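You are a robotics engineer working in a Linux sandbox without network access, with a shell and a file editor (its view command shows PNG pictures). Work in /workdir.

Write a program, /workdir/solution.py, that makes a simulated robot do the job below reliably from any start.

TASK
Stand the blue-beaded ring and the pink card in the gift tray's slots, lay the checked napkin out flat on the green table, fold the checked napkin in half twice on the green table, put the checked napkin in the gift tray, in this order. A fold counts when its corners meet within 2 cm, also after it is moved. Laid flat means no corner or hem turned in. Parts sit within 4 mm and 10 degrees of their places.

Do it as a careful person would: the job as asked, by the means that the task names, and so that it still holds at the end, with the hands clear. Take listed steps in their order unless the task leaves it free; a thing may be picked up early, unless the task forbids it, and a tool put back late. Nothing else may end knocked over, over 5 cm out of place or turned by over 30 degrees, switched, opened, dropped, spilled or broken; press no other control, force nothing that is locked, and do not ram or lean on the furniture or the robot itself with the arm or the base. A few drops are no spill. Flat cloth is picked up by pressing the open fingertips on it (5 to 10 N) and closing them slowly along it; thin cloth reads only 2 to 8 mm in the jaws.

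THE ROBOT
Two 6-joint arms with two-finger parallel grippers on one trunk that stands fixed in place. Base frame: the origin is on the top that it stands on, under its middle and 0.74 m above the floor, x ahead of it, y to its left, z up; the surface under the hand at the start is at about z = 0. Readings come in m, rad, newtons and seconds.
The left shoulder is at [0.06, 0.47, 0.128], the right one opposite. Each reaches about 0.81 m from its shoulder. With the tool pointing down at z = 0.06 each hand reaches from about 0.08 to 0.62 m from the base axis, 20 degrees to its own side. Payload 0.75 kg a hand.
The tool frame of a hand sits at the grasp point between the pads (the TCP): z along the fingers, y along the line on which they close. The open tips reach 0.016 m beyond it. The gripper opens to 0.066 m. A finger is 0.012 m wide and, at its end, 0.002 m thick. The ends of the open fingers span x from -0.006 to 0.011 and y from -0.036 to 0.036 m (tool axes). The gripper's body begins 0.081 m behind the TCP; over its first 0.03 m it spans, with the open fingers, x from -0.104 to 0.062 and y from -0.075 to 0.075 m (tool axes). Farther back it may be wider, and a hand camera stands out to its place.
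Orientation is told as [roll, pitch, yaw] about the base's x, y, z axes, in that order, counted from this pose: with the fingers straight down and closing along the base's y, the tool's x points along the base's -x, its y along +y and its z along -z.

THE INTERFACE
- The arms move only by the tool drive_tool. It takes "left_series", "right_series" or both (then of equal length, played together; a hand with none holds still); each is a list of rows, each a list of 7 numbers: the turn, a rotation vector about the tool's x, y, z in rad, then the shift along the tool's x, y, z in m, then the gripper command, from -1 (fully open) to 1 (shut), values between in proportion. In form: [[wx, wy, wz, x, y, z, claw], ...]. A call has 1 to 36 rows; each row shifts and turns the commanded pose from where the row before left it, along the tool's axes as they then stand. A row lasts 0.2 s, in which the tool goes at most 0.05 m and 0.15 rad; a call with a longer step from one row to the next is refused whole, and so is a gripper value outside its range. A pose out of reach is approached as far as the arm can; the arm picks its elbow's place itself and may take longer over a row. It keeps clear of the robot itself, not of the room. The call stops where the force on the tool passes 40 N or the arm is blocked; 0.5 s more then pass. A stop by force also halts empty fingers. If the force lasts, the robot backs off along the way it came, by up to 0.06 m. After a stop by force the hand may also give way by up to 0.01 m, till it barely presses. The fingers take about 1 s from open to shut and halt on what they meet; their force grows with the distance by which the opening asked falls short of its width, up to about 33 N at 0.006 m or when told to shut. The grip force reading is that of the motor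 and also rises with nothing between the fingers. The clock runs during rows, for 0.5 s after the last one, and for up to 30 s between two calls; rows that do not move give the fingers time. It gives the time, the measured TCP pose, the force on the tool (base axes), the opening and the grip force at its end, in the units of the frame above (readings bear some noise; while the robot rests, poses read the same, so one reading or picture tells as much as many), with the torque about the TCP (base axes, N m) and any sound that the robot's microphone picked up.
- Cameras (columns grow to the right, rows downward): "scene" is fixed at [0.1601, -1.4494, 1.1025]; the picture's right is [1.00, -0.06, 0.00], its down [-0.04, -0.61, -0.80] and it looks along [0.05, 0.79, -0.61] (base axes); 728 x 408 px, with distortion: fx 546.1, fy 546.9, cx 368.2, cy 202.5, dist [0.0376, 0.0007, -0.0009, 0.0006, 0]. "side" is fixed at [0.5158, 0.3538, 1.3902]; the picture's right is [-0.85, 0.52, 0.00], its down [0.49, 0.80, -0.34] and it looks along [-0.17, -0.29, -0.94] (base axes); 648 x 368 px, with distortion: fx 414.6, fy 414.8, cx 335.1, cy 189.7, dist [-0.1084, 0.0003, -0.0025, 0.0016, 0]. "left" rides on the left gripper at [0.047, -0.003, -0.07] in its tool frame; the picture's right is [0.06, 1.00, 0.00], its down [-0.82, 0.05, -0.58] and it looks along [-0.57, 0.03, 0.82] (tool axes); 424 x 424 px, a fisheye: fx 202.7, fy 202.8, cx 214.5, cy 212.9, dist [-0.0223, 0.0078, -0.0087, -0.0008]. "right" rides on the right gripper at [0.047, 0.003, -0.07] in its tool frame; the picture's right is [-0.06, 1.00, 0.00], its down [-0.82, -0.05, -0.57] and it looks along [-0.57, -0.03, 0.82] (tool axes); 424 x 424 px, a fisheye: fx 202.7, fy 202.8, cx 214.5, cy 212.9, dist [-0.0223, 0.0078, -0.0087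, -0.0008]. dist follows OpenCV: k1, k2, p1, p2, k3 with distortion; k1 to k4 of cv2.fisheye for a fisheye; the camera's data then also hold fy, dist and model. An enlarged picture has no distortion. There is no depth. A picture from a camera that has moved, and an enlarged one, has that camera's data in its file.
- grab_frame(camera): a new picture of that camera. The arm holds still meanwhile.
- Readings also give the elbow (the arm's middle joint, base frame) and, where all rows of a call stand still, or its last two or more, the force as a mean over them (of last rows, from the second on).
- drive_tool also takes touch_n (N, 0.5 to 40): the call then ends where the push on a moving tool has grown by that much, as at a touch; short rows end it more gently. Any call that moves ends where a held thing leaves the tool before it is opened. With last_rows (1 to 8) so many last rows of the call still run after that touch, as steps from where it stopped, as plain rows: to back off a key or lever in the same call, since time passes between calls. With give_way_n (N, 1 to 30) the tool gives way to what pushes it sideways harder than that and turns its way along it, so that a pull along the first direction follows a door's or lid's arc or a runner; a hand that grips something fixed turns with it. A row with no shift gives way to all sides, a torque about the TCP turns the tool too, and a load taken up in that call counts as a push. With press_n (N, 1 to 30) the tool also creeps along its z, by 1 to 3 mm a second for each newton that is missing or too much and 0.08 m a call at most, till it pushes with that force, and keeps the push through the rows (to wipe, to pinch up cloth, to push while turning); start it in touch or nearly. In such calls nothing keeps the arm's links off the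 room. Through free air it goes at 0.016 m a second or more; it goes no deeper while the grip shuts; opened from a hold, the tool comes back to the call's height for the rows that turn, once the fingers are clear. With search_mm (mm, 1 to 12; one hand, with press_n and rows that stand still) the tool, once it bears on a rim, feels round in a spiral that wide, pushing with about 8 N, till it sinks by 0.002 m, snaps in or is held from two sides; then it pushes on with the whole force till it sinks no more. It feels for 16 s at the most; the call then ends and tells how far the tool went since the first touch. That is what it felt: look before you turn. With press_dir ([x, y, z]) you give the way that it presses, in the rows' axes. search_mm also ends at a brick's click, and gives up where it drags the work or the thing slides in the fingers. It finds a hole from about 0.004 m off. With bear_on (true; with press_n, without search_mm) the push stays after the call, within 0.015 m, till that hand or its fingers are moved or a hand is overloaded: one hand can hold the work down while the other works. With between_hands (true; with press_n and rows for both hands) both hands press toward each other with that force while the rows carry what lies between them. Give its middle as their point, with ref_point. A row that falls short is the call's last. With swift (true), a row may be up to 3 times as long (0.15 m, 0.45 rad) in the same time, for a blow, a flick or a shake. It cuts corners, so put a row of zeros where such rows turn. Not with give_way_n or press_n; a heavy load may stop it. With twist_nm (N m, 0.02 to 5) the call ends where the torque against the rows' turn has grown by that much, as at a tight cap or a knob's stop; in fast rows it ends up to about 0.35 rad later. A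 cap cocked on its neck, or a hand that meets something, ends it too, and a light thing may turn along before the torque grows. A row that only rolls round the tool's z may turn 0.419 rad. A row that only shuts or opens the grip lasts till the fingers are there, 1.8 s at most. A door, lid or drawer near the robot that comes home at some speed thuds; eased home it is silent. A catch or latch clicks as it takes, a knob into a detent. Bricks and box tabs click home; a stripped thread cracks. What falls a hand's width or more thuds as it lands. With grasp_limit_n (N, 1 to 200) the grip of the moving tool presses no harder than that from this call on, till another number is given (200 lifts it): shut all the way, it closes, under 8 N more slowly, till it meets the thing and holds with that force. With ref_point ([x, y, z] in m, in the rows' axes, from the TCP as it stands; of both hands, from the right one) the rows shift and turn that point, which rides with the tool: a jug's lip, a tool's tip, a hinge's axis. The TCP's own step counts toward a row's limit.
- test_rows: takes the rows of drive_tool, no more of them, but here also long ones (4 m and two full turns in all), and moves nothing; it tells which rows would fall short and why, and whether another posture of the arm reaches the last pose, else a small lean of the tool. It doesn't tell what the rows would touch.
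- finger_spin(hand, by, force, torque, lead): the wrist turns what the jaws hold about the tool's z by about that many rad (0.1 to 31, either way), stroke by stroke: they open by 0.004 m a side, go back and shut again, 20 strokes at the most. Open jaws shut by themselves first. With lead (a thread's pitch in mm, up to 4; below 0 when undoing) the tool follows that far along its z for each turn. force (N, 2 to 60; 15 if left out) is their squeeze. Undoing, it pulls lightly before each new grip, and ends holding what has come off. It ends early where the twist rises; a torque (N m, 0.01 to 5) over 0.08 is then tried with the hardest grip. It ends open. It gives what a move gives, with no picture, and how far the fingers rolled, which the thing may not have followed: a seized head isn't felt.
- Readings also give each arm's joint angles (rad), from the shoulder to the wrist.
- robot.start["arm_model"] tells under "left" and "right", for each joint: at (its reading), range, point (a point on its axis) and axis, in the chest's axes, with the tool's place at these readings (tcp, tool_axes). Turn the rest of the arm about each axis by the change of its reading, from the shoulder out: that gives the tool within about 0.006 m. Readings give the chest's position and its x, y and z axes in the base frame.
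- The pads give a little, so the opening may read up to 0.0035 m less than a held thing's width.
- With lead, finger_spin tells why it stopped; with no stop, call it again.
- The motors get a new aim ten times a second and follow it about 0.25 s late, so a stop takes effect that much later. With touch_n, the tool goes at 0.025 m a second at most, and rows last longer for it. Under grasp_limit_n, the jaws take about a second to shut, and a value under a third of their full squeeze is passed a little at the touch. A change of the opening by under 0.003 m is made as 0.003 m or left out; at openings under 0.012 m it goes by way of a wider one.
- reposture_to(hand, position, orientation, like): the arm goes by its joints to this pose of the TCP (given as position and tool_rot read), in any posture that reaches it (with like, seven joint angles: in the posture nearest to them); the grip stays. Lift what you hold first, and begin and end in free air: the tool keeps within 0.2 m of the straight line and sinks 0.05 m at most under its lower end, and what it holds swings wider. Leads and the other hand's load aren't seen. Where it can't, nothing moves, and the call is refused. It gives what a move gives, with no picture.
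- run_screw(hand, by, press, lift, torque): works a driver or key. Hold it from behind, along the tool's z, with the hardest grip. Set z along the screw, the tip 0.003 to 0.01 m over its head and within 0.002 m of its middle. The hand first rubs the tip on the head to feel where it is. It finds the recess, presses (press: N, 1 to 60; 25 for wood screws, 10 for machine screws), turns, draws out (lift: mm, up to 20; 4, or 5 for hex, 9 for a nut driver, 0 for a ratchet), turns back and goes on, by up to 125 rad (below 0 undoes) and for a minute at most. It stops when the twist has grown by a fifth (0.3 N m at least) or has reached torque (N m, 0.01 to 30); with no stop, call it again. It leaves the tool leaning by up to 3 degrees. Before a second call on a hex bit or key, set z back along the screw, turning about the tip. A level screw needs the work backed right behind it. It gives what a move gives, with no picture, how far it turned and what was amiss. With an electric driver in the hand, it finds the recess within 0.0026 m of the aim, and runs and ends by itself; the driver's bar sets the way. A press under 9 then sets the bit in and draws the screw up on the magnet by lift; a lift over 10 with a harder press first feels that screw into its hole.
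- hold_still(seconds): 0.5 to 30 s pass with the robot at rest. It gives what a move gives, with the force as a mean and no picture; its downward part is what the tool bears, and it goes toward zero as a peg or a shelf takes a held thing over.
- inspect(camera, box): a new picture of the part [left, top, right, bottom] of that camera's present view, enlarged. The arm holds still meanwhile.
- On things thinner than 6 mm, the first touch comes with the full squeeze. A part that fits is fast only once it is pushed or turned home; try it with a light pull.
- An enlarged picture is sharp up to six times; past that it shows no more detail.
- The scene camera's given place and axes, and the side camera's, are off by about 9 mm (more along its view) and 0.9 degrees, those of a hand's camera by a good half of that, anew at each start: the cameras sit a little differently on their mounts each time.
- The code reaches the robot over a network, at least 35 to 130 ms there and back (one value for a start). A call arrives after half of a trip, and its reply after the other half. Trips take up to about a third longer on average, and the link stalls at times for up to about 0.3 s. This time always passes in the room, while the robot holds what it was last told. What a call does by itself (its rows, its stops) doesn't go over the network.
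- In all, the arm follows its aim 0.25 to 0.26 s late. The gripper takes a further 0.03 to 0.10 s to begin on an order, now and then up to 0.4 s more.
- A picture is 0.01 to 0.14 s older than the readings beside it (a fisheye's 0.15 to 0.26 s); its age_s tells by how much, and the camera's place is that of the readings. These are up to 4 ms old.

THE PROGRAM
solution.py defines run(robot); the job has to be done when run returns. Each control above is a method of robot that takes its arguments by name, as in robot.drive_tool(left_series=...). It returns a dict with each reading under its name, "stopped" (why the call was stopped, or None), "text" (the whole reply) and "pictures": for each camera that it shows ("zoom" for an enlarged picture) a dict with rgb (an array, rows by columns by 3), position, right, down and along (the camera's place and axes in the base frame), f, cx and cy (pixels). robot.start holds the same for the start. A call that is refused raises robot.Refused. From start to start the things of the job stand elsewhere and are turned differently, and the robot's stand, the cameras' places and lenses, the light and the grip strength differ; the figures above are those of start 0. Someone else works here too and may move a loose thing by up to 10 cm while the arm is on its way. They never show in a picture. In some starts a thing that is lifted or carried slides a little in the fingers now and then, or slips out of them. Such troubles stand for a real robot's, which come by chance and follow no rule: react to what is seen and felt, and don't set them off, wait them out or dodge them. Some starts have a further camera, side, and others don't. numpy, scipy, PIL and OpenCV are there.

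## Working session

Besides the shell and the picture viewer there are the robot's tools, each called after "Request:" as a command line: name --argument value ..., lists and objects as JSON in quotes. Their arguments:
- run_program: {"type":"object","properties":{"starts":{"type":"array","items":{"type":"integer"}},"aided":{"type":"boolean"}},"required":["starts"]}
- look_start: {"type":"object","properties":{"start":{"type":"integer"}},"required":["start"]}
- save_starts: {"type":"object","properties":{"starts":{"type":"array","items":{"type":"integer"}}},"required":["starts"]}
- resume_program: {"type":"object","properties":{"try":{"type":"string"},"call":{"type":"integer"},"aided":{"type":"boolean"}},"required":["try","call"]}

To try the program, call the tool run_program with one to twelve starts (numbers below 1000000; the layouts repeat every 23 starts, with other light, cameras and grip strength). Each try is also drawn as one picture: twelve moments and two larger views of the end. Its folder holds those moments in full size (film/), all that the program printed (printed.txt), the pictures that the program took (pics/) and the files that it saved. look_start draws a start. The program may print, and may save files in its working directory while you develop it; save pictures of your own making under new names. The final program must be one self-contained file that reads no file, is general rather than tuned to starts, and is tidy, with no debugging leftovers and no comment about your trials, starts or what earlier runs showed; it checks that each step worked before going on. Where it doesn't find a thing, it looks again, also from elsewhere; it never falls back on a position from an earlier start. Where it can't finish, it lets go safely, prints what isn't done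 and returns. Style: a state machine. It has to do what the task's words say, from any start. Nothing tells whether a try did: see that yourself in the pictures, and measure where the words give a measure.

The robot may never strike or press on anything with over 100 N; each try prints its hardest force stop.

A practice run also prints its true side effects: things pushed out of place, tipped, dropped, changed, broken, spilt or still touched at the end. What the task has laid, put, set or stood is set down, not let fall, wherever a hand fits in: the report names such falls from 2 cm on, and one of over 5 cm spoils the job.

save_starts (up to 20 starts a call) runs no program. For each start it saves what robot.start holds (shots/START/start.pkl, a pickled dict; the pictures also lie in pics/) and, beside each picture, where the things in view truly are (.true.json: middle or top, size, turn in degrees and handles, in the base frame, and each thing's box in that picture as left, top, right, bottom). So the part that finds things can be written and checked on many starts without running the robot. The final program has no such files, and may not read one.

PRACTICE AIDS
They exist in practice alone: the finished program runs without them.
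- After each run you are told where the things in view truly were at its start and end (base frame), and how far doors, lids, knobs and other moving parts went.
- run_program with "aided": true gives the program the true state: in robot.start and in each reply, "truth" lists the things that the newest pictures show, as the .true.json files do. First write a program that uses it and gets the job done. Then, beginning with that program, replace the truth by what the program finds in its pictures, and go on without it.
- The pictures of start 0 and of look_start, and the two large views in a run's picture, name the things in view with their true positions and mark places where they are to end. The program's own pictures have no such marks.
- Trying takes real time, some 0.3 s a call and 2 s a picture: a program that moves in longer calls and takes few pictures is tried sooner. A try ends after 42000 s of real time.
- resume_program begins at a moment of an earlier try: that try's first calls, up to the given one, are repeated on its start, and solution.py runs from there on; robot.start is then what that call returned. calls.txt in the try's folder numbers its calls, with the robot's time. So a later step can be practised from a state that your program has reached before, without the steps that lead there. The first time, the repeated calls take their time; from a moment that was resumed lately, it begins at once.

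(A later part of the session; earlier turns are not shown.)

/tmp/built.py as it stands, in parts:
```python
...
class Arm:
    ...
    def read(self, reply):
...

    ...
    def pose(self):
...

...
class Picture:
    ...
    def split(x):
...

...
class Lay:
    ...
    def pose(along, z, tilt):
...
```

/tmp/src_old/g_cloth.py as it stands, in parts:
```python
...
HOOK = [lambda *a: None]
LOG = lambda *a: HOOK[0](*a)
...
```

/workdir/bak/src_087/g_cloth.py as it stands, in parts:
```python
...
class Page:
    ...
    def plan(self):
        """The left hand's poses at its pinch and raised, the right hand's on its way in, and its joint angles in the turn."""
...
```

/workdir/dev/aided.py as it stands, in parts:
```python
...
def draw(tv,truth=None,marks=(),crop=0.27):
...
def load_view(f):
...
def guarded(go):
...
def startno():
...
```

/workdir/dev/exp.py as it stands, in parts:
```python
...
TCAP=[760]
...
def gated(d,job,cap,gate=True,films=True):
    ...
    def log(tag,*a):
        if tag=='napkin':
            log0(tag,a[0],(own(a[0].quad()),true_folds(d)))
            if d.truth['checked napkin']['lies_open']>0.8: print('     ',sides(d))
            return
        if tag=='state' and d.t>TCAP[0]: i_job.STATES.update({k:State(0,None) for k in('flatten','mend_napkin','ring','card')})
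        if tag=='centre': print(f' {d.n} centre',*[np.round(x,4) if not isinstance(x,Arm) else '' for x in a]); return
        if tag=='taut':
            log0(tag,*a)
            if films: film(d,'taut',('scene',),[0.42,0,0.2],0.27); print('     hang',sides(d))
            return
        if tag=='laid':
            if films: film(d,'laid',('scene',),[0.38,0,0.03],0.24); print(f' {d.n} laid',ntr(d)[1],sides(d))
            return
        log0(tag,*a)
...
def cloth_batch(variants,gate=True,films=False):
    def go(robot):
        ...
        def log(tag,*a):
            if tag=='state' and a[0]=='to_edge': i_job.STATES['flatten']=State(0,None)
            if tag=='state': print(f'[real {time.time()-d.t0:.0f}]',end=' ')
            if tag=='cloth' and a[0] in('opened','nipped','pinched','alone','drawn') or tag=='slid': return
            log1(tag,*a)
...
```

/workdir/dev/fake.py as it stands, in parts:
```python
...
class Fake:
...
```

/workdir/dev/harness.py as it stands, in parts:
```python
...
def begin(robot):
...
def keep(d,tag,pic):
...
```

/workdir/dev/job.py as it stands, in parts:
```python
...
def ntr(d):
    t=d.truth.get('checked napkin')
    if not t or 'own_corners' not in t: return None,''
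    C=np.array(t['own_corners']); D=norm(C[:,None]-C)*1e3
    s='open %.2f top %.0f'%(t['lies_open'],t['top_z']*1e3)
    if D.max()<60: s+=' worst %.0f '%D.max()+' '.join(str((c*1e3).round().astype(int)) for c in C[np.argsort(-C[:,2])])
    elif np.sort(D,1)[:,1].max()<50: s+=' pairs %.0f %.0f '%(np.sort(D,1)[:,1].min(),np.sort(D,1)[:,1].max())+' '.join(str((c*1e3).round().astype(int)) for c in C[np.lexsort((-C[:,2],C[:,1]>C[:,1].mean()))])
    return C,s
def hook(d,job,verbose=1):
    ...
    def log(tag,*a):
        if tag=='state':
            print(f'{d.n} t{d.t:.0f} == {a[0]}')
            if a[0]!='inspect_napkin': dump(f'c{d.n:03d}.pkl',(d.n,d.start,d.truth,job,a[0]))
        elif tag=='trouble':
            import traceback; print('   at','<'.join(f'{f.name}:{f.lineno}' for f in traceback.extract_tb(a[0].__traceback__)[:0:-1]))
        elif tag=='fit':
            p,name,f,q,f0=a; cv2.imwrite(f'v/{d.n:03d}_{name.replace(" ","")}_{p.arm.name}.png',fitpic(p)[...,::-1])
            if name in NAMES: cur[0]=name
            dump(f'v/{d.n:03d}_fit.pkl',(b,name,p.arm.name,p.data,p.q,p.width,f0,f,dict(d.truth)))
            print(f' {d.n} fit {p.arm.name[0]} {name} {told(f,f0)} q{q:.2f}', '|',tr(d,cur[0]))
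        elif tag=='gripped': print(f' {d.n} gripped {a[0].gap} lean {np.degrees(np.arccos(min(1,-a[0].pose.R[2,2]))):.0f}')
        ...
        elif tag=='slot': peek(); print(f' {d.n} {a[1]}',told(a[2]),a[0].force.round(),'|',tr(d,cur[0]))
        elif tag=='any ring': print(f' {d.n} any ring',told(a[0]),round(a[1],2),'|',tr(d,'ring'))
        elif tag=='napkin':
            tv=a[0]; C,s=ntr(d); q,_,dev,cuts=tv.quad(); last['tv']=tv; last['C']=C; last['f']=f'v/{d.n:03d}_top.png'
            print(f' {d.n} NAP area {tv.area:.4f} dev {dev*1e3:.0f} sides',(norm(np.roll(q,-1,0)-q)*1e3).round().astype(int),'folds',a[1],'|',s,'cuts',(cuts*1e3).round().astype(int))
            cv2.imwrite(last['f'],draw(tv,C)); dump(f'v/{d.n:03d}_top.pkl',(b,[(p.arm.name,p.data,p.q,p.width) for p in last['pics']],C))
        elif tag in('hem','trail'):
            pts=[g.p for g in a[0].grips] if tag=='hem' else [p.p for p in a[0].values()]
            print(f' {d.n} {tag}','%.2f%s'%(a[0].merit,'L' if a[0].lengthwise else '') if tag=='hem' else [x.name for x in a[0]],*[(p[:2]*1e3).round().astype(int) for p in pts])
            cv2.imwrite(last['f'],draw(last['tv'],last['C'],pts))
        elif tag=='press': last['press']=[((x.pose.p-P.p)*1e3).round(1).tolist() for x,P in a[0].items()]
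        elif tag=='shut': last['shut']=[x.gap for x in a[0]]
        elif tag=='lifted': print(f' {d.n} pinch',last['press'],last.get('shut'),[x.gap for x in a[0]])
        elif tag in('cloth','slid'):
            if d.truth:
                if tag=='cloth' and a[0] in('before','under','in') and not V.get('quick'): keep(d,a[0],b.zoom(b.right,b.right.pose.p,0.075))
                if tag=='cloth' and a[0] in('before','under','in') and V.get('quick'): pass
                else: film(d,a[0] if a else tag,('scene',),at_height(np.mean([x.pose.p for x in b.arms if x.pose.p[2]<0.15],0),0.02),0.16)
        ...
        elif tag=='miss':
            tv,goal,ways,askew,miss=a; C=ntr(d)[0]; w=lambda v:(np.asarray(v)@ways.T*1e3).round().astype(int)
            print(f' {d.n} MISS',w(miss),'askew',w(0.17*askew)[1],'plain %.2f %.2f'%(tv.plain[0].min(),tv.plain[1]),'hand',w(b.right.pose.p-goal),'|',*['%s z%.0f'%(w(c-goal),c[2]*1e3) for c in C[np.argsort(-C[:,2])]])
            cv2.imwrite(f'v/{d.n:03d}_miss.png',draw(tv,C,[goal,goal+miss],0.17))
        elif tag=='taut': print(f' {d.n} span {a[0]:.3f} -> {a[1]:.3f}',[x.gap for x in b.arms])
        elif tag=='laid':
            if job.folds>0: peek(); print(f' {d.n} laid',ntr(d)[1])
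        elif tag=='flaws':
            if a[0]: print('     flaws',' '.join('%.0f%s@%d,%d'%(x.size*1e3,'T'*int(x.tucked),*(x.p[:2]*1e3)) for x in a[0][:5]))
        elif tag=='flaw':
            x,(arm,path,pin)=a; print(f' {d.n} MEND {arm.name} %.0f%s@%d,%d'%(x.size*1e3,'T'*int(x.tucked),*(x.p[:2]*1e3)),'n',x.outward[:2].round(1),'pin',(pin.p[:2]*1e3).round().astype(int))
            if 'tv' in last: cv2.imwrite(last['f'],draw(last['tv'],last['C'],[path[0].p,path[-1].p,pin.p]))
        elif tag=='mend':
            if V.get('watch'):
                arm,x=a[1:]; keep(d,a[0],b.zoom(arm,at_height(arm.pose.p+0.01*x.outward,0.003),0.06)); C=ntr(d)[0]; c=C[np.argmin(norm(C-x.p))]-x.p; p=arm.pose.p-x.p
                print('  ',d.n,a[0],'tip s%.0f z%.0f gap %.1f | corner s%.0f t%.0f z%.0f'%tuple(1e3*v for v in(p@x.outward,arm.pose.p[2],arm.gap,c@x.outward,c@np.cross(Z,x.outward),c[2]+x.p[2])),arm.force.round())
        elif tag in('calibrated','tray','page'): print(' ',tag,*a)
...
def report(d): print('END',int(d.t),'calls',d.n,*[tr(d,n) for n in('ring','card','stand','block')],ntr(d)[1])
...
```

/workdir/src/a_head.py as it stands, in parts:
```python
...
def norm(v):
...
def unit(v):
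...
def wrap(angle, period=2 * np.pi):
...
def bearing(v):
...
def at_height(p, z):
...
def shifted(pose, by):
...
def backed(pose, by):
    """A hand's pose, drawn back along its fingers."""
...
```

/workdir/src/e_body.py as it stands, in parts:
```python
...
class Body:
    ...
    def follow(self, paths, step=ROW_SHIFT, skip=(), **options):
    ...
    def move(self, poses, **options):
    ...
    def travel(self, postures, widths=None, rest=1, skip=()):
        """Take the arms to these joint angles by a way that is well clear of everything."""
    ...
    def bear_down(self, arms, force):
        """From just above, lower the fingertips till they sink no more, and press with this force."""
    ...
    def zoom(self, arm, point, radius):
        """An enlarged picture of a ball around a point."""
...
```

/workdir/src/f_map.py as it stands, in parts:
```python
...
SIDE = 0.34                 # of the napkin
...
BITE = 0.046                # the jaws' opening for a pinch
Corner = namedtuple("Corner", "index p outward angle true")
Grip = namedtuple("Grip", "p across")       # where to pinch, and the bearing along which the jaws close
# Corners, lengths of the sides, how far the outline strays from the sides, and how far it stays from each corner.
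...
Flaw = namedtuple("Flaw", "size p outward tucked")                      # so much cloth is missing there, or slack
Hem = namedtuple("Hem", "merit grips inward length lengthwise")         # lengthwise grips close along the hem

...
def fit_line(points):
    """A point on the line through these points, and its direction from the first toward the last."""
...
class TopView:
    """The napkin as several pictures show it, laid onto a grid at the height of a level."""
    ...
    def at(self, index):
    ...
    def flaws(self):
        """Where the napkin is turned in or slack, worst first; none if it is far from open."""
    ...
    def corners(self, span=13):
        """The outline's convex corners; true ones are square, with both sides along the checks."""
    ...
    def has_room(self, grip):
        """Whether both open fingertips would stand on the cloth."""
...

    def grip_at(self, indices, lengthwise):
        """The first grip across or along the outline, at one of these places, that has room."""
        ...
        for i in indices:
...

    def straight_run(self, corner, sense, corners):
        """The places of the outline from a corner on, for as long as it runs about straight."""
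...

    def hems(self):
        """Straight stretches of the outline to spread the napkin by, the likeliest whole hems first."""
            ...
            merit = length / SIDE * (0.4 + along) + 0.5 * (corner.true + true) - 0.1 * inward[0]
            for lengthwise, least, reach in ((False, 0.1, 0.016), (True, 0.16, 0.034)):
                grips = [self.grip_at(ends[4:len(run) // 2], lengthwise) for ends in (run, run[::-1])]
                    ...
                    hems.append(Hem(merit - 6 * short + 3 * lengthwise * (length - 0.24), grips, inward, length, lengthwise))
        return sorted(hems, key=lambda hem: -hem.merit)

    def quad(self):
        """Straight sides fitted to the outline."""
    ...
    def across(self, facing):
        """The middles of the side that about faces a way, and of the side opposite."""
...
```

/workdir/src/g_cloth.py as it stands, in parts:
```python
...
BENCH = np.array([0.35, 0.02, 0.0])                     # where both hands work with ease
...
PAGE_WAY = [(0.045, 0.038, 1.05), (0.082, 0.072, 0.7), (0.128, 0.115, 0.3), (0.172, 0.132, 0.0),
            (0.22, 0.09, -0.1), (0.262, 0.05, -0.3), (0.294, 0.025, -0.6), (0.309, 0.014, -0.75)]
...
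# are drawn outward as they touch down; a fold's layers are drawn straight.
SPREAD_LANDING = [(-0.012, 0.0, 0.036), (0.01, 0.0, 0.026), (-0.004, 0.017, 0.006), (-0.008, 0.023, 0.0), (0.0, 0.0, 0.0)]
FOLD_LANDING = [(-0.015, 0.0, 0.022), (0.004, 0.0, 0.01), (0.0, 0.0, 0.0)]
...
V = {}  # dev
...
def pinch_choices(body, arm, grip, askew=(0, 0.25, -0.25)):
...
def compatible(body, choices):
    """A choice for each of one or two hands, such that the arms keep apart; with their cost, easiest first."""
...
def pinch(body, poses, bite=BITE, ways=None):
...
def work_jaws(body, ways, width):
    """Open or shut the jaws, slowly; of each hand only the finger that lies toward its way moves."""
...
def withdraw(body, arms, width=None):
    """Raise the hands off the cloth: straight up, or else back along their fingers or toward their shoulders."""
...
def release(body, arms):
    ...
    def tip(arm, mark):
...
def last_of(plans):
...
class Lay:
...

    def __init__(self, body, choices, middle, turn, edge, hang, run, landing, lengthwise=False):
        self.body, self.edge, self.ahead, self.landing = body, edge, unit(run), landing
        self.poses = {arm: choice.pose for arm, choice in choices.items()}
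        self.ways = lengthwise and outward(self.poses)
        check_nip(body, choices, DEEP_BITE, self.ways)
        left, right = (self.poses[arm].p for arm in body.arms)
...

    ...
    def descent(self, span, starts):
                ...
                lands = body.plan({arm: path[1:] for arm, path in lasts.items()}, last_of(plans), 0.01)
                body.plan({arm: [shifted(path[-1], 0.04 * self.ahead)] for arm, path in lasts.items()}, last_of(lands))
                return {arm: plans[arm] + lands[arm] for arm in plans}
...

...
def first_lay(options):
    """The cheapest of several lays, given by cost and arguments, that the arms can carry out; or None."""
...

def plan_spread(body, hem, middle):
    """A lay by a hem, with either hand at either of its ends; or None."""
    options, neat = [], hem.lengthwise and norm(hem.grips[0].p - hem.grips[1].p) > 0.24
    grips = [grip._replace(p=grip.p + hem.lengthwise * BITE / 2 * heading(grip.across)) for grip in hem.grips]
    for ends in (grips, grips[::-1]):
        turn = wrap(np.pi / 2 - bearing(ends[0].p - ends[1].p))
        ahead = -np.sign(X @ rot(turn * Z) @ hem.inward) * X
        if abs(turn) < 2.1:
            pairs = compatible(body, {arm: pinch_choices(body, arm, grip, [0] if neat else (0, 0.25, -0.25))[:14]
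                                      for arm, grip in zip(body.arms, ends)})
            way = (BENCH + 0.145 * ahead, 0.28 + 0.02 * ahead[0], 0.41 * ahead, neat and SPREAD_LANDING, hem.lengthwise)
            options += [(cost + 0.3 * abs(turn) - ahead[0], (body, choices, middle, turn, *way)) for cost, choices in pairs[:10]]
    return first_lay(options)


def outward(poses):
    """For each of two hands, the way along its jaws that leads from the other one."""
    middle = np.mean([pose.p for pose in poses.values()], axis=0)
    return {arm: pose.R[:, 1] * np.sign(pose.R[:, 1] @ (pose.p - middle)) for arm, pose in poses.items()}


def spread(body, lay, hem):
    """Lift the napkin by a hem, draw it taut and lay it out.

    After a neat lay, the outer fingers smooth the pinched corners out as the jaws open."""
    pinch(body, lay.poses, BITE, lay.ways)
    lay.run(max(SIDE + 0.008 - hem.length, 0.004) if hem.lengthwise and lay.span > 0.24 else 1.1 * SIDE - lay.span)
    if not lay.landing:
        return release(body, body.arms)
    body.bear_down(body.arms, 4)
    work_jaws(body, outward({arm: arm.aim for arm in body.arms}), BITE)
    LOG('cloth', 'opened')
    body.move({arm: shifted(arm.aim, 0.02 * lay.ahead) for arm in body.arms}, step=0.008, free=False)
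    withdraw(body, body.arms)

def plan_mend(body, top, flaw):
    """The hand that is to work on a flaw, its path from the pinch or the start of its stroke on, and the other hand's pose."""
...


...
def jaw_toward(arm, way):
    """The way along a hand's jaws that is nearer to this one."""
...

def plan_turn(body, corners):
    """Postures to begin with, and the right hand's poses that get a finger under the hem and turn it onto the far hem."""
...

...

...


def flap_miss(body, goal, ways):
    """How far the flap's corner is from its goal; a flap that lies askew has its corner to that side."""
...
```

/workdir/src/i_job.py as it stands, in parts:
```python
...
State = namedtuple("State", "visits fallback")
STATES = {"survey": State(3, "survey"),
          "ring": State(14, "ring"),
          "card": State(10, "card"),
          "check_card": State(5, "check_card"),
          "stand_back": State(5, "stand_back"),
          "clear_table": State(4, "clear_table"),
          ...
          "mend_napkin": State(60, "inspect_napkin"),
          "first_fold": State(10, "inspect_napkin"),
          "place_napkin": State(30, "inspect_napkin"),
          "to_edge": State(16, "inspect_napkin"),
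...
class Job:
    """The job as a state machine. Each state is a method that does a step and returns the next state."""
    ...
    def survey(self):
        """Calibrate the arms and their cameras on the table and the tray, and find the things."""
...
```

```bash
cd /workdir; python - <<'E'
p='src/f_map.py'; s=open(p).read()
s=s.replace('''Grip = namedtuple("Grip", "p across")       # where to pinch, and the bearing along which the jaws close''',
'''# Where to pinch, the bearing along which the jaws close, and the way that the hand is to move as they open.
Grip = namedtuple("Grip", "p across outward", defaults=[np.zeros(3)])''')
s=s.replace('''Hem = namedtuple("Hem", "merit grips inward length lengthwise")         # lengthwise grips close along the hem''','''Hem = namedtuple("Hem", "merit grips inward length kind")''')
a=s.index('    def grip_at('); b=s.index('    def straight_run')
s=s[:a]+'''    def grip_at(self, run, kind):
        """The first grip of a kind that has room, from the start of a run of the outline on."""
        sense = np.sign(run[-1] - run[0])
        if kind == "side":
            sense, run = -sense, run[0] - sense * np.arange(35, 44)
        for i in run[{"across": 10, "hem": 4, "corner": 14, "side": 0}[kind]:max(len(run) // 2, 9)]:
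            along = fit_line(self.at(i + sense * np.arange(-8, 13)))[1]
            inward = sense * np.cross(Z, along)
            grip = {"across": Grip(self.at(i) + (BITE / 2 + 0.009) * inward, bearing(inward)),
                    "hem": Grip(self.at(i) + 0.013 * inward, bearing(along), -along),
                    "side": Grip(self.at(i) + 0.013 * inward, bearing(along)),
                    "corner": Grip(self.at(i) + 0.029 * inward, bearing(along - inward), -unit(along + inward))}[kind]
            if self.has_room(grip):
                return grip
        return None

'''+s[b:]
a=s.index('            for lengthwise, least, reach in'); b=s.index('        return sorted(hems')
s=s[:a]+'''            for kind, least, reach in (("across", 0.1, 0.024), ("hem", 0.16, 0.034), ("corner", 0.16, 0.034), ("side", 0.26, 0.03)):
                grips = [self.grip_at(ends, kind) for ends in (run, run[::-1])]
                if None not in grips and norm(grips[0].p - grips[1].p) > least:
                    short = sum(max(abs((grip.p - end) @ unit(b - a)) - reach, 0) for grip, end in zip(grips, (a, b)))
                    hems.append(Hem(merit - 6 * short + 3 * (kind != "across") * (length - 0.24), grips, inward, length, kind))
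'''+s[b:]
open(p,'w').write(s)

p='src/g_cloth.py'; s=open(p).read()
s=s.replace("def __init__(self, body, choices, middle, turn, edge, hang, run, landing, lengthwise=False):","def __init__(self, body, choices, middle, turn, edge, hang, run, landing, ways=None):")
s=s.replace("        self.ways = lengthwise and outward(self.poses)\n","        self.ways, self.turn = ways, turn\n")
a=s.index('def plan_spread'); b=s.index('def plan_mend')
s=s[:a]+'''def plan_spread(body, hem, middle):
    """A lay by a hem, with either hand at either of its ends; or None."""
    options, neat = [], hem.kind != "across" and norm(hem.grips[0].p - hem.grips[1].p) > 0.24
    grips = [grip._replace(p=grip.p - BITE / 2 * grip.outward) for grip in hem.grips]
    inset, landing = LANDINGS[hem.kind if neat else "across"]
    for ends in (grips, grips[::-1]):
        turn = wrap(np.pi / 2 - bearing(ends[0].p - ends[1].p))
        ahead = -np.sign(X @ rot(turn * Z) @ hem.inward) * X
        if abs(turn) < 2.1:
            pairs = compatible(body, {arm: pinch_choices(body, arm, grip, [0] if neat else (0, 0.25, -0.25))[:14]
                                      for arm, grip in zip(body.arms, ends)})
            way = (BENCH + (0.145 - inset) * ahead, 0.28 - 0.7 * inset + 0.02 * ahead[0], (0.41 - inset) * ahead, landing,
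                   {arm: grip.outward for arm, grip in zip(body.arms, ends)})
            options += [(cost + 0.3 * abs(turn) - ahead[0], (body, choices, middle, turn, *way)) for cost, choices in pairs[:10]]
    return first_lay(options)


def spread(body, lay, hem):
    """Lift the napkin by a hem, draw it taut and lay it out.

    After a neat lay, the fingers smooth the pinched places out as the jaws open."""
    pinch(body, lay.poses, BITE, lay.ways)
    lay.run(max(SIDE + 0.008 - hem.length, 0.004) if lay.landing else 1.1 * SIDE - lay.span)
    if not lay.landing:
        return release(body, body.arms)
    body.bear_down(body.arms, 4)
    work_jaws(body, {arm: rot(lay.turn * Z) @ way if way.any() else lay.ahead for arm, way in lay.ways.items()}, BITE)
    LOG('cloth', 'opened')
    body.move({arm: shifted(arm.aim, 0.02 * lay.ahead) for arm in body.arms}, step=0.008, free=False)
    withdraw(body, body.arms)


'''+s[b:]
s=s.replace('''SPREAD_LANDING = [(-0.012, 0.0, 0.036), (0.01, 0.0, 0.026), (-0.004, 0.017, 0.006), (-0.008, 0.023, 0.0), (0.0, 0.0, 0.0)]''',
'''LANDINGS = {"across": (0.0, None),
            "hem": (0.0, [(-0.012, 0.0, 0.036), (0.01, 0.0, 0.026), (-0.004, 0.017, 0.006), (-0.008, 0.023, 0.0), (0.0, 0.0, 0.0)]),
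            "corner": (0.035, [(-0.04, 0.0, 0.03), (-0.02, 0.0, 0.004), (0.0, 0.0, 0.0)]),
            "side": (0.085, [(-0.02, 0.0, 0.055), (-0.068, 0.0, 0.009), (-0.06, 0.0, 0.004), (0.0, 0.0, 0.0)])}''')
s=s.replace("body.plan({arm: [shifted(path[-1], 0.04 * self.ahead)] for arm, path in lasts.items()}, last_of(lands))","body.plan({arm: [shifted(path[-1], 0.045 * self.ahead)] for arm, path in lasts.items()}, last_of(lands))")
s=s.replace("def plan_turn(body, corners):","def plan_turn(body, corners, PAGE_WAY=PAGE_WAY):")
open(p,'w').write(s)
p='dev/job.py'; s=open(p).read()
s=s.replace("'L' if a[0].lengthwise else ''","a[0].kind[0].upper()").replace("cv2.imwrite(last['f'],draw(last['tv'],last['C'],pts))","cv2.imwrite(last['f'],draw(last['tv'],last['C'],pts)); last['C'] is None or print('     held',*[norm((last['C']-p)[:,:2]).argmin() for p in pts])")
s=s.replace("""if a[0]: print('     flaws',' '.join('%.0f%s@%d,%d'%(x.size*1e3,'T'*int(x.tucked),*(x.p[:2]*1e3)) for x in a[0][:5]))""",
"""if a[0]:
                C=last['C']; s=[]
                for k in range(4):
                    x=[x for x in a[0] if norm((x.p-C[k])[:2])<0.035 and x.size>0.005]; s.append('%d%s'%(x[0].size*1e3,'T'*int(x[0].tucked)) if x else '^%d'%(C[k,2]*1e3) if C[k,2]>0.009 else '-')
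                print('     flaws ['+' '.join(s)+']',' '.join('%.0f%s@%d,%d'%(x.size*1e3,'T'*int(x.tucked),*(x.p[:2]*1e3)) for x in a[0][:4]))""")
open(p,'w').write(s)
E
cat > dev/lays.py <<'E'
"""dev: lay kinds and page profiles"""
from exp import *
P0=PAGE_WAY
P1=[(0.045,0.038,1.05),(0.082,0.072,0.75),(0.128,0.115,0.45),(0.172,0.132,0.3),(0.22,0.09,0.3),(0.262,0.048,0.2),(0.294,0.022,-0.25),(0.309,0.014,-0.75)]
P2=[(0.045,0.038,1.05),(0.082,0.072,0.7),(0.125,0.11,0.3),(0.16,0.122,0.0),(0.2,0.08,-0.1),(0.245,0.04,-0.3),(0.285,0.02,-0.6),(0.309,0.014,-0.75)]
P3=[(0.045,0.038,1.05),(0.082,0.072,0.75),(0.125,0.11,0.45),(0.16,0.122,0.3),(0.2,0.08,0.3),(0.245,0.04,0.2),(0.285,0.02,-0.25),(0.309,0.014,-0.75)]
def pages(body,corners):
    right=body.right; plans=[plan_turn(body,corners,globals()[n]) for n in V['pages']]; postures,entry,arc=plans[0]
    body.travel(postures,widths={right:OPEN}); ways=unit(corners[1]-corners[[0,2]]); fake=type(body.robot).__name__=='Fake'
    goal=corners[1] if fake else TopView([body.look(body.left)],body.room,0.005).tip(corners[1]-0.002*ways.sum(0),ways)[0]-0.002*ways[1]
    body.move({right:entry[0]},step=0.025,rest=1); body.move({right:entry[1]},step=0.008,rest=1,free=False)
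    body.follow({right:entry[2:]},step=0.008,rest=1,free=False); work_jaws(body,{right:jaw_toward(right,Z)},0.0)
    body.follow({right:arc[:1]},step=0.015,free=False); LOG('cloth','clasped')
    for k,(n,(_,_,arc)) in enumerate(zip(V['pages'],plans)):
        print(' PROFILE',n); body.follow({right:arc[1:]},step=0.015,rest=1,free=False)
        if not fake: flap_miss(body,goal,ways); print('      ',ntr(body.robot)[1][:18])
        if k<len(plans)-1: body.follow({right:arc[-2::-1]},step=0.022,rest=1,free=False)
    work_jaws(body,{right:jaw_toward(right,Z)},0.02); body.move({right:backed(right.aim,0.06)},step=0.012)
    if not fake: flap_miss(body,goal,ways)
    i_job.STATES['inspect_napkin']=State(0,None)
def lay_batch(variants):
    def go(robot):
        v=variants.get(startno(),{}); V.update(v); V['quick']=1; d=begin(robot); print('variant',v); g_cloth.CLASP_PLACE=V.get('place',0.074)
        job=Job(d); d.body=job.body; hook(d,job); gated(d,job,40,gate=False,films=False); log1=HOOK[0]; todo=list(V['kinds']); hems0=TopView.hems
        def log(tag,*a):
            if tag=='state': print(f'[real {time.time()-d.t0:.0f}]',end=' ')
            if tag=='hem' and job.flaws and todo: todo.pop(0)
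            if tag=='laid' and V.get('film') and job.flaws and job.folds==0:
                for arm in job.body.arms: keep(d,'laid',job.body.zoom(arm,at_height(arm.pose.p,0.003),0.07))
            if tag=='cloth' and a[0] in('opened','nipped','pinched','alone','drawn') or tag=='slid': return
            log1(tag,*a)
        TopView.hems=lambda s:[h for h in hems0(s) if h.kind in ((todo[:1] or ['side'] if job.flaws else [V['early']])+['across'])]
        look=job.inspect_napkin
        def inspect():
            st=look()
            if job.folds==0:
                if todo or not job.flaws or (job.flaws[0].size>0.02 and d.t<TCAP[0]): return 'flatten'
                job.corners=job.top.quad().corners; return 'first_fold'
            if st in('flatten','mend_napkin'):
                if not 0.4<d.truth['checked napkin']['lies_open']<0.56: return None
                near,far=job.top.across(job.facing); job.corners=job.top.quad().corners; job.facing=unit(near-far)
                return 'to_edge' if job.visits['place_napkin'] else 'place_napkin'
            return st
        job.inspect_napkin=inspect; i_job.fold_second=pages
        HOOK[0]=log; Job.finish=lambda s:None
        job.survey(); del job.room.boxes['napkin']; job.run('inspect_napkin'); report(d)
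    return guarded(go)
E
cat > /tmp/t_k.py <<'E'
import sys; sys.path[:0]=['/workdir/dev','/workdir/src']
from lays import *
from fake import Fake
ims=[]
for f in sys.argv[1:]:
  r,s,c=f.split('/')
  for kind in ('corner','side','hem','across'):
    b,pics,C=load_view(f'/workdir/runs/{r}_start{s}/v/{c}_top.pkl'); top=TopView(pics,b.room) if kind=='corner' else top
    R=Fake(int(s)%23); R.body=b; b.robot=R; t=time.time(); H=[h for h in top.hems() if h.kind==kind]; lay=None
    for k,h in enumerate(H[:10]):
        lay=plan_spread(b,h,top.middle)
        if lay: break
    if lay:
        spread(b,lay,h); print(f,kind,k,len(H),'%.2f'%h.merit,[mm(g.p[:2]) for g in h.grips],lay.ahead[0],bool(lay.landing),'span %.3f'%lay.span,round(R.t),'cpu %.1f'%(time.time()-t),[mm(a.pose.p) for a in b.arms])
    else: print(f,kind,'NONE',len(H))
E
python /tmp/t_k.py 099/83/100 099/95/065 099/97/116 099/84/088 2>&1 | cut -c1-200
```

```text
Traceback (most recent call last):
  File "/tmp/t_k.py", line 14, in <module>
    spread(b,lay,h); print(f,kind,k,len(H),'%.2f'%h.merit,[mm(g.p[:2]) for g in h.grips],lay.ahead[0],bool(lay.landing),'span %.3f'%lay.span,round(R.t),'cpu %.1f'%(time.time()-t),[mm(a.pose.p) for a i
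                                                           ^^
NameError: name 'mm' is not defined
```

```bash
cd /workdir; ls; wc -l src/*.py dev/*.py; cat src/i_job.py
```

```text
bak
dev
mont.py
pics
runs
shots
show_truth.py
solution.py
src
start0
   137 src/a_head.py
   207 src/b_arm.py
   127 src/c_picture.py
   166 src/d_calib.py
   265 src/e_body.py
   262 src/f_map.py
   308 src/f_things.py
   734 src/g_cloth.py
   525 src/h_parts.py
   363 src/i_job.py
    83 dev/aided.py
    46 dev/base.py
    36 dev/build.py
    58 dev/cam.py
    45 dev/clasp.py
    10 dev/crop.py
    34 dev/dry.py
     5 dev/drylab.py
   109 dev/ear.py
    61 dev/edgefit.py
    56 dev/exp.py
    36 dev/fake.py
    77 dev/fingerfit.py
    21 dev/flaws.py
    17 dev/fric.py
    33 dev/gates.py
    23 dev/gf2.py
    43 dev/glob_fit.py
    43 dev/harness.py
    86 dev/job.py
    25 dev/kin.py
    87 dev/lab.py
    47 dev/lays.py
    41 dev/parts.py
    21 dev/sum.py
    20 dev/t_cal.py
    11 dev/t_col.py
    20 dev/t_col2.py
    13 dev/t_col3.py
    29 dev/t_dims.py
     6 dev/t_find.py
     9 dev/t_fing.py
    13 dev/t_fit.py
     8 dev/t_grain.py
    28 dev/t_lie2.py
    23 dev/t_lie_grasp.py
    21 dev/t_lying.py
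     7 dev/t_map.py
    18 dev/t_near.py
    16 dev/t_pat.py
    10 dev/t_plan.py
    19 dev/t_reach.py
    22 dev/t_rect.py
     8 dev/t_view.py
    17 dev/test_calib_offline.py
    21 dev/two.py
  4576 total
from h_parts import *

# ---------------------------------------------------------------------------- the job

BENCH_SIDE = np.array([0.19, 0.26, 0.0])        # round here the things are looked for first

# A state may be entered so often, a search in vain counting thrice. After a trouble in it, the job goes on in
# its fallback state.
State = namedtuple("State", "visits fallback")
STATES = {"survey": State(3, "survey"),
          "ring": State(14, "ring"),
          "card": State(10, "card"),
          "check_card": State(5, "check_card"),
          "stand_back": State(5, "stand_back"),
          "clear_table": State(4, "clear_table"),
          "inspect_napkin": State(130, "inspect_napkin"),
          "flatten": State(45, "inspect_napkin"),
          "mend_napkin": State(60, "inspect_napkin"),
          "first_fold": State(10, "inspect_napkin"),
          "place_napkin": State(30, "inspect_napkin"),
          "to_edge": State(16, "inspect_napkin"),
          "second_fold": State(20, "inspect_napkin"),
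          "stow_napkin": State(6, "inspect_napkin"),
          "block_back": State(5, "block_back")}
STEPS = ["stand the ring in its slot", "stand the card in its slot", "lay the napkin out flat",
         "fold the napkin twice", "put the napkin in the tray"]


class Job:
    """The job as a state machine. Each state is a method that does a step and returns the next state."""

    def __init__(self, robot):
        self.body = Body(robot)
        self.room, self.left, self.right = self.body.room, self.body.left, self.body.right
        self.visits = Counter()
        self.done = 0               # of the STEPS
        self.unsure = set()         # things to look for anew before they are handled
        self.tray = None            # its x, y and yaw
        self.napkin = BENCH         # where it was last seen or laid
        self.top = None             # its last view
        self.corners = None         # of its outline, when that is neat
        self.folds = 0              # begun since it last lay flat
        self.facing = X             # the way that its open edge faces, or else its last fold
        self.used = []              # places of the last pinches
        self.flaws = []             # of the napkin, when it lies nearly open
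        self.mended = []            # the flaws that were worked on since the last lay

    def run(self, state="survey"):
        while state and self.visits[state] < STATES[state].visits:
            self.visits[state] += 1
            LOG('state', state)
            try:
                state = getattr(self, state)()
            except (Trouble, self.body.robot.Refused) as trouble:
                print(f"{state}: {trouble}")
                LOG('trouble', trouble)
                self.visits[state] += 2 * isinstance(trouble, Unseen)
                self.recover(trouble)
                state = STATES[state].fallback
        self.finish()

    # ------------------------------------------------------------------------ states

    def survey(self):
        """Calibrate the arms and their cameras on the table and the tray, and find the things."""
        body, room = self.body, self.room
        for arm in body.arms:
            body.synchronise(arm)
        pictures = survey(body, 0.02 * (self.visits["survey"] - 1))
        tray = guess_tray(pictures)
        if tray is None:
            raise Trouble("the tray is not in view")
        table, tray, miss = calibrate(body.arms, pictures, tray)
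        LOG('calibrated', table, tray, miss)
        if miss > 0.6:
            raise Trouble("the pictures don't agree")
        room.table = table
        self.note_tray(tray)
        body.greens = {arm: np.median([p.green for p in pictures if p.arm is arm], axis=0) for arm in body.arms}
        pictures = [picture for picture in pictures if picture.arm is self.left]
        for name in ("ring", "full stand", "block"):
            frame = spot(room, name, pictures, BENCH_SIDE, 0.5)
            if frame is None:
                find(body, name, BENCH_SIDE)
            else:
                note_place(room, name, frame)
        room.boxes.pop("napkin", None)
        heap = TopView(pictures, room, 0.02)
        centre, size, degrees = cv2.minAreaRect(heap.outline[:, :2].astype(np.float32))
        self.napkin = heap.middle
        room.boxes["napkin"] = Box(at_height(centre, 0), np.radians(degrees), size, 0.08)
        return "ring"

    def ring(self):
        """One move of the ring: onto its foot, to the right hand, or into its slot."""
        body, slot = self.body, self.slot("ring")
        frame, places = self.locate("ring"), hand_over_places(self.room, "ring")
        if has_fallen(frame):
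            arms = sorted(body.arms, key=lambda arm: norm(frame.p - arm.shoulder))
            if not any(bring(body, arm, "fallen ring", places) for arm in arms):
                raise Trouble("the fallen ring is out of reach")
            return "ring"
        slot = None if self.is_far(frame) else slot_in(body, self.right, "ring", slot)
        if slot is None:
            if not any(bring(body, self.left, name, places) for name in ("ring", "cornered ring")):
                raise Trouble("the ring is out of reach")
            return "ring"
        seen = measure(body, self.right, "ring", shifted(slot, SLOT_FLOOR * Z), LOOSE)
        if seen is None:
            raise Trouble("the ring is not in its slot")
        note_place(self.room, "ring", seen)
        if not is_seated(seen, slot):
            return "ring"
        self.done = 1
        return "card"

    def card(self):
        """One move of the card: in its stand to the right hand, or from there into its slot."""
        body, slot = self.body, self.slot("card")
        far = self.right.cargo is None and self.is_far(self.locate("card"))
        if not far and slot_in(body, self.right, "card", slot):
            return "check_card"
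        if not bring(body, self.left, "full stand", hand_over_places(self.room, "stand")):
            nudge_stand(body, self.left)
        return "card"

    def check_card(self):
        slot = self.slot("card")
        seen = card_in_slot(self.body, self.right, slot)
        if seen is None:
            raise Unseen("the card is not in its slot")
        if not is_seated(seen, slot):
            retake_card(self.body, self.right, seen)
            return "card"
        self.done = 2
        return "stand_back"

    def stand_back(self):
        return "clear_table" if self.put_back("stand") else "stand_back"

    def clear_table(self):
        """Move the ring's block aside if the napkin would sweep over it."""
        self.unsure.add("block")
        frame = self.locate("block")
        if box_distance(WORK, rectangle(frame.p, bearing(frame.R[:, 0]), BLOCK.size, 0.0)).min() < 0.005:
            if not any(bring(self.body, arm, "block", places_aside(self.room, frame)) for arm in self.body.arms):
                raise Trouble("the block is out of reach")
            return "clear_table"
        del self.room.boxes["napkin"]
        return "inspect_napkin"

    def inspect_napkin(self):
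        """See how the napkin lies, and go on from there."""
        top = self.top = see_napkin(self.body, self.napkin)
        self.napkin, quad = top.middle, top.quad()
        folds = folds_of(quad)
        LOG('napkin', top, folds)
        if self.folds == 2 and lies_in(top, self.room.boxes["bed"]):
            self.done = 5
            return "block_back"
        self.flaws = top.flaws()
        LOG('flaws', self.flaws)
        if self.flaws:
            folds = None if self.flaws[0].size > 0.005 else 0
        if folds is None or folds > self.folds or box_distance(WORK, top.middle) > 0.03 * folds:
            self.done = 2
            return "mend_napkin" if self.flaws and folds is None and len(self.mended) < 9 else "flatten"
        self.done, self.corners = 3 + folds // 2, quad.corners
        if folds == 0:
            return "first_fold"
        near, far = top.across(self.facing)
        self.facing, (centre, facing) = unit(near - far), self.station()
        if norm((near + far)[:2] / 2 - centre[:2]) > 0.045 or norm(self.facing - facing) > 0.25:
            return "place_napkin"
        return "to_edge" if folds == 1 else "stow_napkin"

    def flatten(self):
        """Spread the napkin by the likeliest hem; if it lies in a heap or shows none, trail it out by a corner."""
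        body, top, used = self.body, self.top, self.used
        self.folds, self.mended = 0, []
        hems = [hem._replace(merit=hem.merit - 0.3 * sum(staleness(grip.p, used) for grip in hem.grips))
                for hem in (top.hems() if self.visits["flatten"] > 1 else [])]
        for hem in sorted(hems, key=lambda hem: -hem.merit)[:10]:
            lay = hem.merit > 0.45 and plan_spread(body, hem, top.middle)
            if lay:
                LOG('hem', hem)
                self.used = used[-4:] + [grip.p for grip in hem.grips]
                spread(body, lay, hem)
                self.used, self.napkin = [arm.pose.p for arm in body.arms], BENCH
                return "inspect_napkin"
        poses, path = plan_trail(body, top, used)
        LOG('trail', poses)
        self.used = used[-4:] + [pose.p for pose in poses.values()]
        pinch(body, poses)
        self.napkin = BENCH
        body.follow(path, step=0.033, free=False, skip=["bed"])
        release(body, list(poses))
        self.used = []
        return "inspect_napkin"

    def mend_napkin(self):
        """Work on the worst flaw that the hands can get at. Where one kind of cure has failed, the other is tried."""
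        for flaw in self.flaws:
            tried = [old.tucked for old in self.mended if norm(old.p - flaw.p) < 0.05]
            if tried[-1:] == [flaw.tucked] and flaw.size > 0.008:
                flaw = flaw._replace(tucked=not flaw.tucked)
            plan = flaw.size > 0.0035 and len(tried) < 4 and plan_mend(self.body, self.top, flaw)
            if plan:
                LOG('flaw', flaw, plan)
                self.mended.append(flaw)
                mend(self.body, flaw, *plan)
                return "inspect_napkin"
        return "flatten"

    def first_fold(self):
        self.folds = 0
        fold_first(self.body, self.corners)
        self.folds, self.facing, self.napkin = 1, X, BENCH
        return "inspect_napkin"

    def place_napkin(self):
        """Slide the folded napkin round to where it is handy for its next step."""
        centre, facing = self.station()
        turn = wrap(bearing(facing) - bearing(self.facing))
        self.slide_napkin([(centre, turn / np.ceil(abs(turn) / 1.65))])
        return "inspect_napkin"

    def to_edge(self):
        """Slide the halved napkin on, till one end hangs over the table's near edge."""
        *passes, last = [(centre, wrap(angle - np.pi / 2 - bearing(self.facing))) for centre, angle in lane(self.room)]
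        self.slide_napkin([stop for stop in passes if stop[0][0] < self.corners[:, 0].mean() - 0.06] + [last])
        return "second_fold"

    def second_fold(self):
        top = TopView(overview(self.body, self.napkin + 0.07 * X), self.room, 0.004)
        LOG('napkin', top, 'edge')
        corners = half_at_edge(top, self.napkin, np.cross(Z, self.facing))
        if corners is None:
            return "inspect_napkin"
        self.corners, self.facing = corners, unit(corners[0] - corners[3])
        if abs(overhang(self.room, corners)[1] - OVERHANG) > 0.009:
            return "to_edge"
        fold_second(self.body, corners)
        self.folds, self.facing = 2, np.cross(self.facing, Z)
        self.napkin = corners.mean(0) - SIDE / 4 * self.facing
        return "inspect_napkin"

    def stow_napkin(self):
        self.note_tray(find_tray(self.body, self.tray))
        bed = self.room.boxes["bed"]
        stow(self.body, self.corners, self.facing, bed)
        self.napkin = bed.centre
        return "inspect_napkin"

    def block_back(self):
        return None if self.put_back("block") else "block_back"

    # ------------------------------------------------------------------------ helpers of the states

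    def note_tray(self, tray):
        self.tray = tray
        self.room.boxes.update({name: in_tray(tray, box) for name, box in TRAY_PARTS.items()})

    def slot(self, name):
        if "tray" in self.unsure:
            self.note_tray(find_tray(self.body, self.tray))
            self.unsure.remove("tray")
        return frame_of(in_tray(self.tray, SLOTTED[name]))

    def locate(self, name):
        """A thing's frame; after a trouble it is looked for anew."""
        place = ITEMS[name].place
        if place in self.unsure:
            find(self.body, name, self.room.frames[place].p)
            self.unsure.remove(place)
        return self.room.frames[place]

    def is_far(self, frame):
        """Whether a thing is better brought nearer than taken by the right hand where it stands."""
        return norm((frame.p - self.right.shoulder)[:2]) > 0.6

    def is_home(self, name):
        home = self.room.homes.get(name)
        off = home and compose(inverse(home), self.room.frames[name])
        return home is None or (norm(off.p) < 0.043 and off.R[0, 0] > 0.94)

    def put_back(self, name):
        """Stand a block where it was first grasped, or as near as a hand gets; tells whether it is seen there."""
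        if not self.is_home(name):
            self.locate(name)
            goals = places_near(self.room.homes[name])
            arm = next((arm for arm in self.body.arms if bring(self.body, arm, name, goals)), None)
            seen = arm and measure(self.body, arm, name, self.room.frames[name])
            if not seen:
                raise Trouble(f"the {name} is not back in its place")
            note_place(self.room, name, seen)
        return self.is_home(name)

    def station(self):
        """Where the folded napkin is to lie for its next step, and the way that it is to face."""
        bed = self.room.boxes["bed"]
        toward = heading(bed.yaw - np.pi / 2)
        centre, angle = lane(self.room)[0]
        return (centre, heading(angle - np.pi / 2)) if self.folds == 1 else (bed.centre - 0.36 * toward, toward)

    def slide_napkin(self, stops):
        """Slide the folded napkin through places of its middle, each with a turn; a half takes both hands."""
        middle, along = self.corners.mean(0), np.cross(Z, self.facing)
        if self.folds == 1:
            along *= np.sign(along @ (Y + X))
            grips = {arm: Grip(middle + 0.105 * arm.side * along, bearing(along)) for arm in self.body.arms}
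        else:
            grips = {self.right: Grip(middle, bearing(along))}
        slide(self.body, grips, stops, TOUCH + 0.003 * self.folds)
        self.napkin, self.facing = stops[-1][0], rot(stops[-1][1] * Z) @ self.facing

    def attempt(self, action, *arguments):
        """Do something that may fail without further harm; tells whether it worked."""
        try:
            action(*arguments)
            return True
        except (Trouble, self.body.robot.Refused) as trouble:
            LOG('trouble', trouble)
            print(f"while letting go: {trouble}")
            return False

    def recover(self, trouble, keep_card=True):
        """Set down what the hands hold, and raise them. A card is kept, as it can't be picked off the table."""
        body = self.body
        self.unsure |= {"ring", "stand", "block"} | ({"tray"} if "slot" in str(trouble) else set())
        for arm in body.arms:
            if not isinstance(trouble, (Stopped, NoWay)):
                arm.push = np.zeros(3)
            if arm.cargo and (isinstance(trouble, Lost) or arm.gap < arm.cargo.grasp.width - 0.006):
                name, arm.cargo, frame = arm.cargo.name, None, compose(arm.pose, arm.cargo.held)
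                if name != "card":
                    note_place(self.room, name, level(frame, 0.0))
            if arm.cargo and not (keep_card and arm.cargo.name == "card"):
                self.attempt(carry, body, arm, hand_over_places(self.room, arm.cargo.name))
                self.attempt(put_down, body, arm)
        holders = [arm for arm in body.arms if holds_cloth(arm)]
        for arm in body.arms:
            if arm.cargo is None and arm not in holders and arm.pose.p[2] < 0.1:
                self.attempt(body.grip, {arm: max(arm.width, DEEP_BITE)})
                self.attempt(withdraw, body, [arm])
        if holders:
            self.napkin = at_height(holders[0].pose.p, 0)
            self.attempt(lower_cloth, body, holders)
            self.attempt(release, body, holders)

    def finish(self):
        """Let go, put back what was moved aside, clear the hands and tell what is not done."""
        if self.done < len(STEPS):
            self.recover(Trouble("giving up"), keep_card=False)
            for name in ("stand", "block") if self.done > 1 else ():
                self.attempt(self.put_back, name)
        self.attempt(self.body.travel, {arm: arm.parked for arm in self.body.arms})
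        left = STEPS[self.done:] + [f"put the {name} back" for name in ("stand", "block") if not self.is_home(name)]
        print("Not done: " + "; ".join(left) + "." if left else "All done.")


def run(robot):
    Job(robot).run()
```

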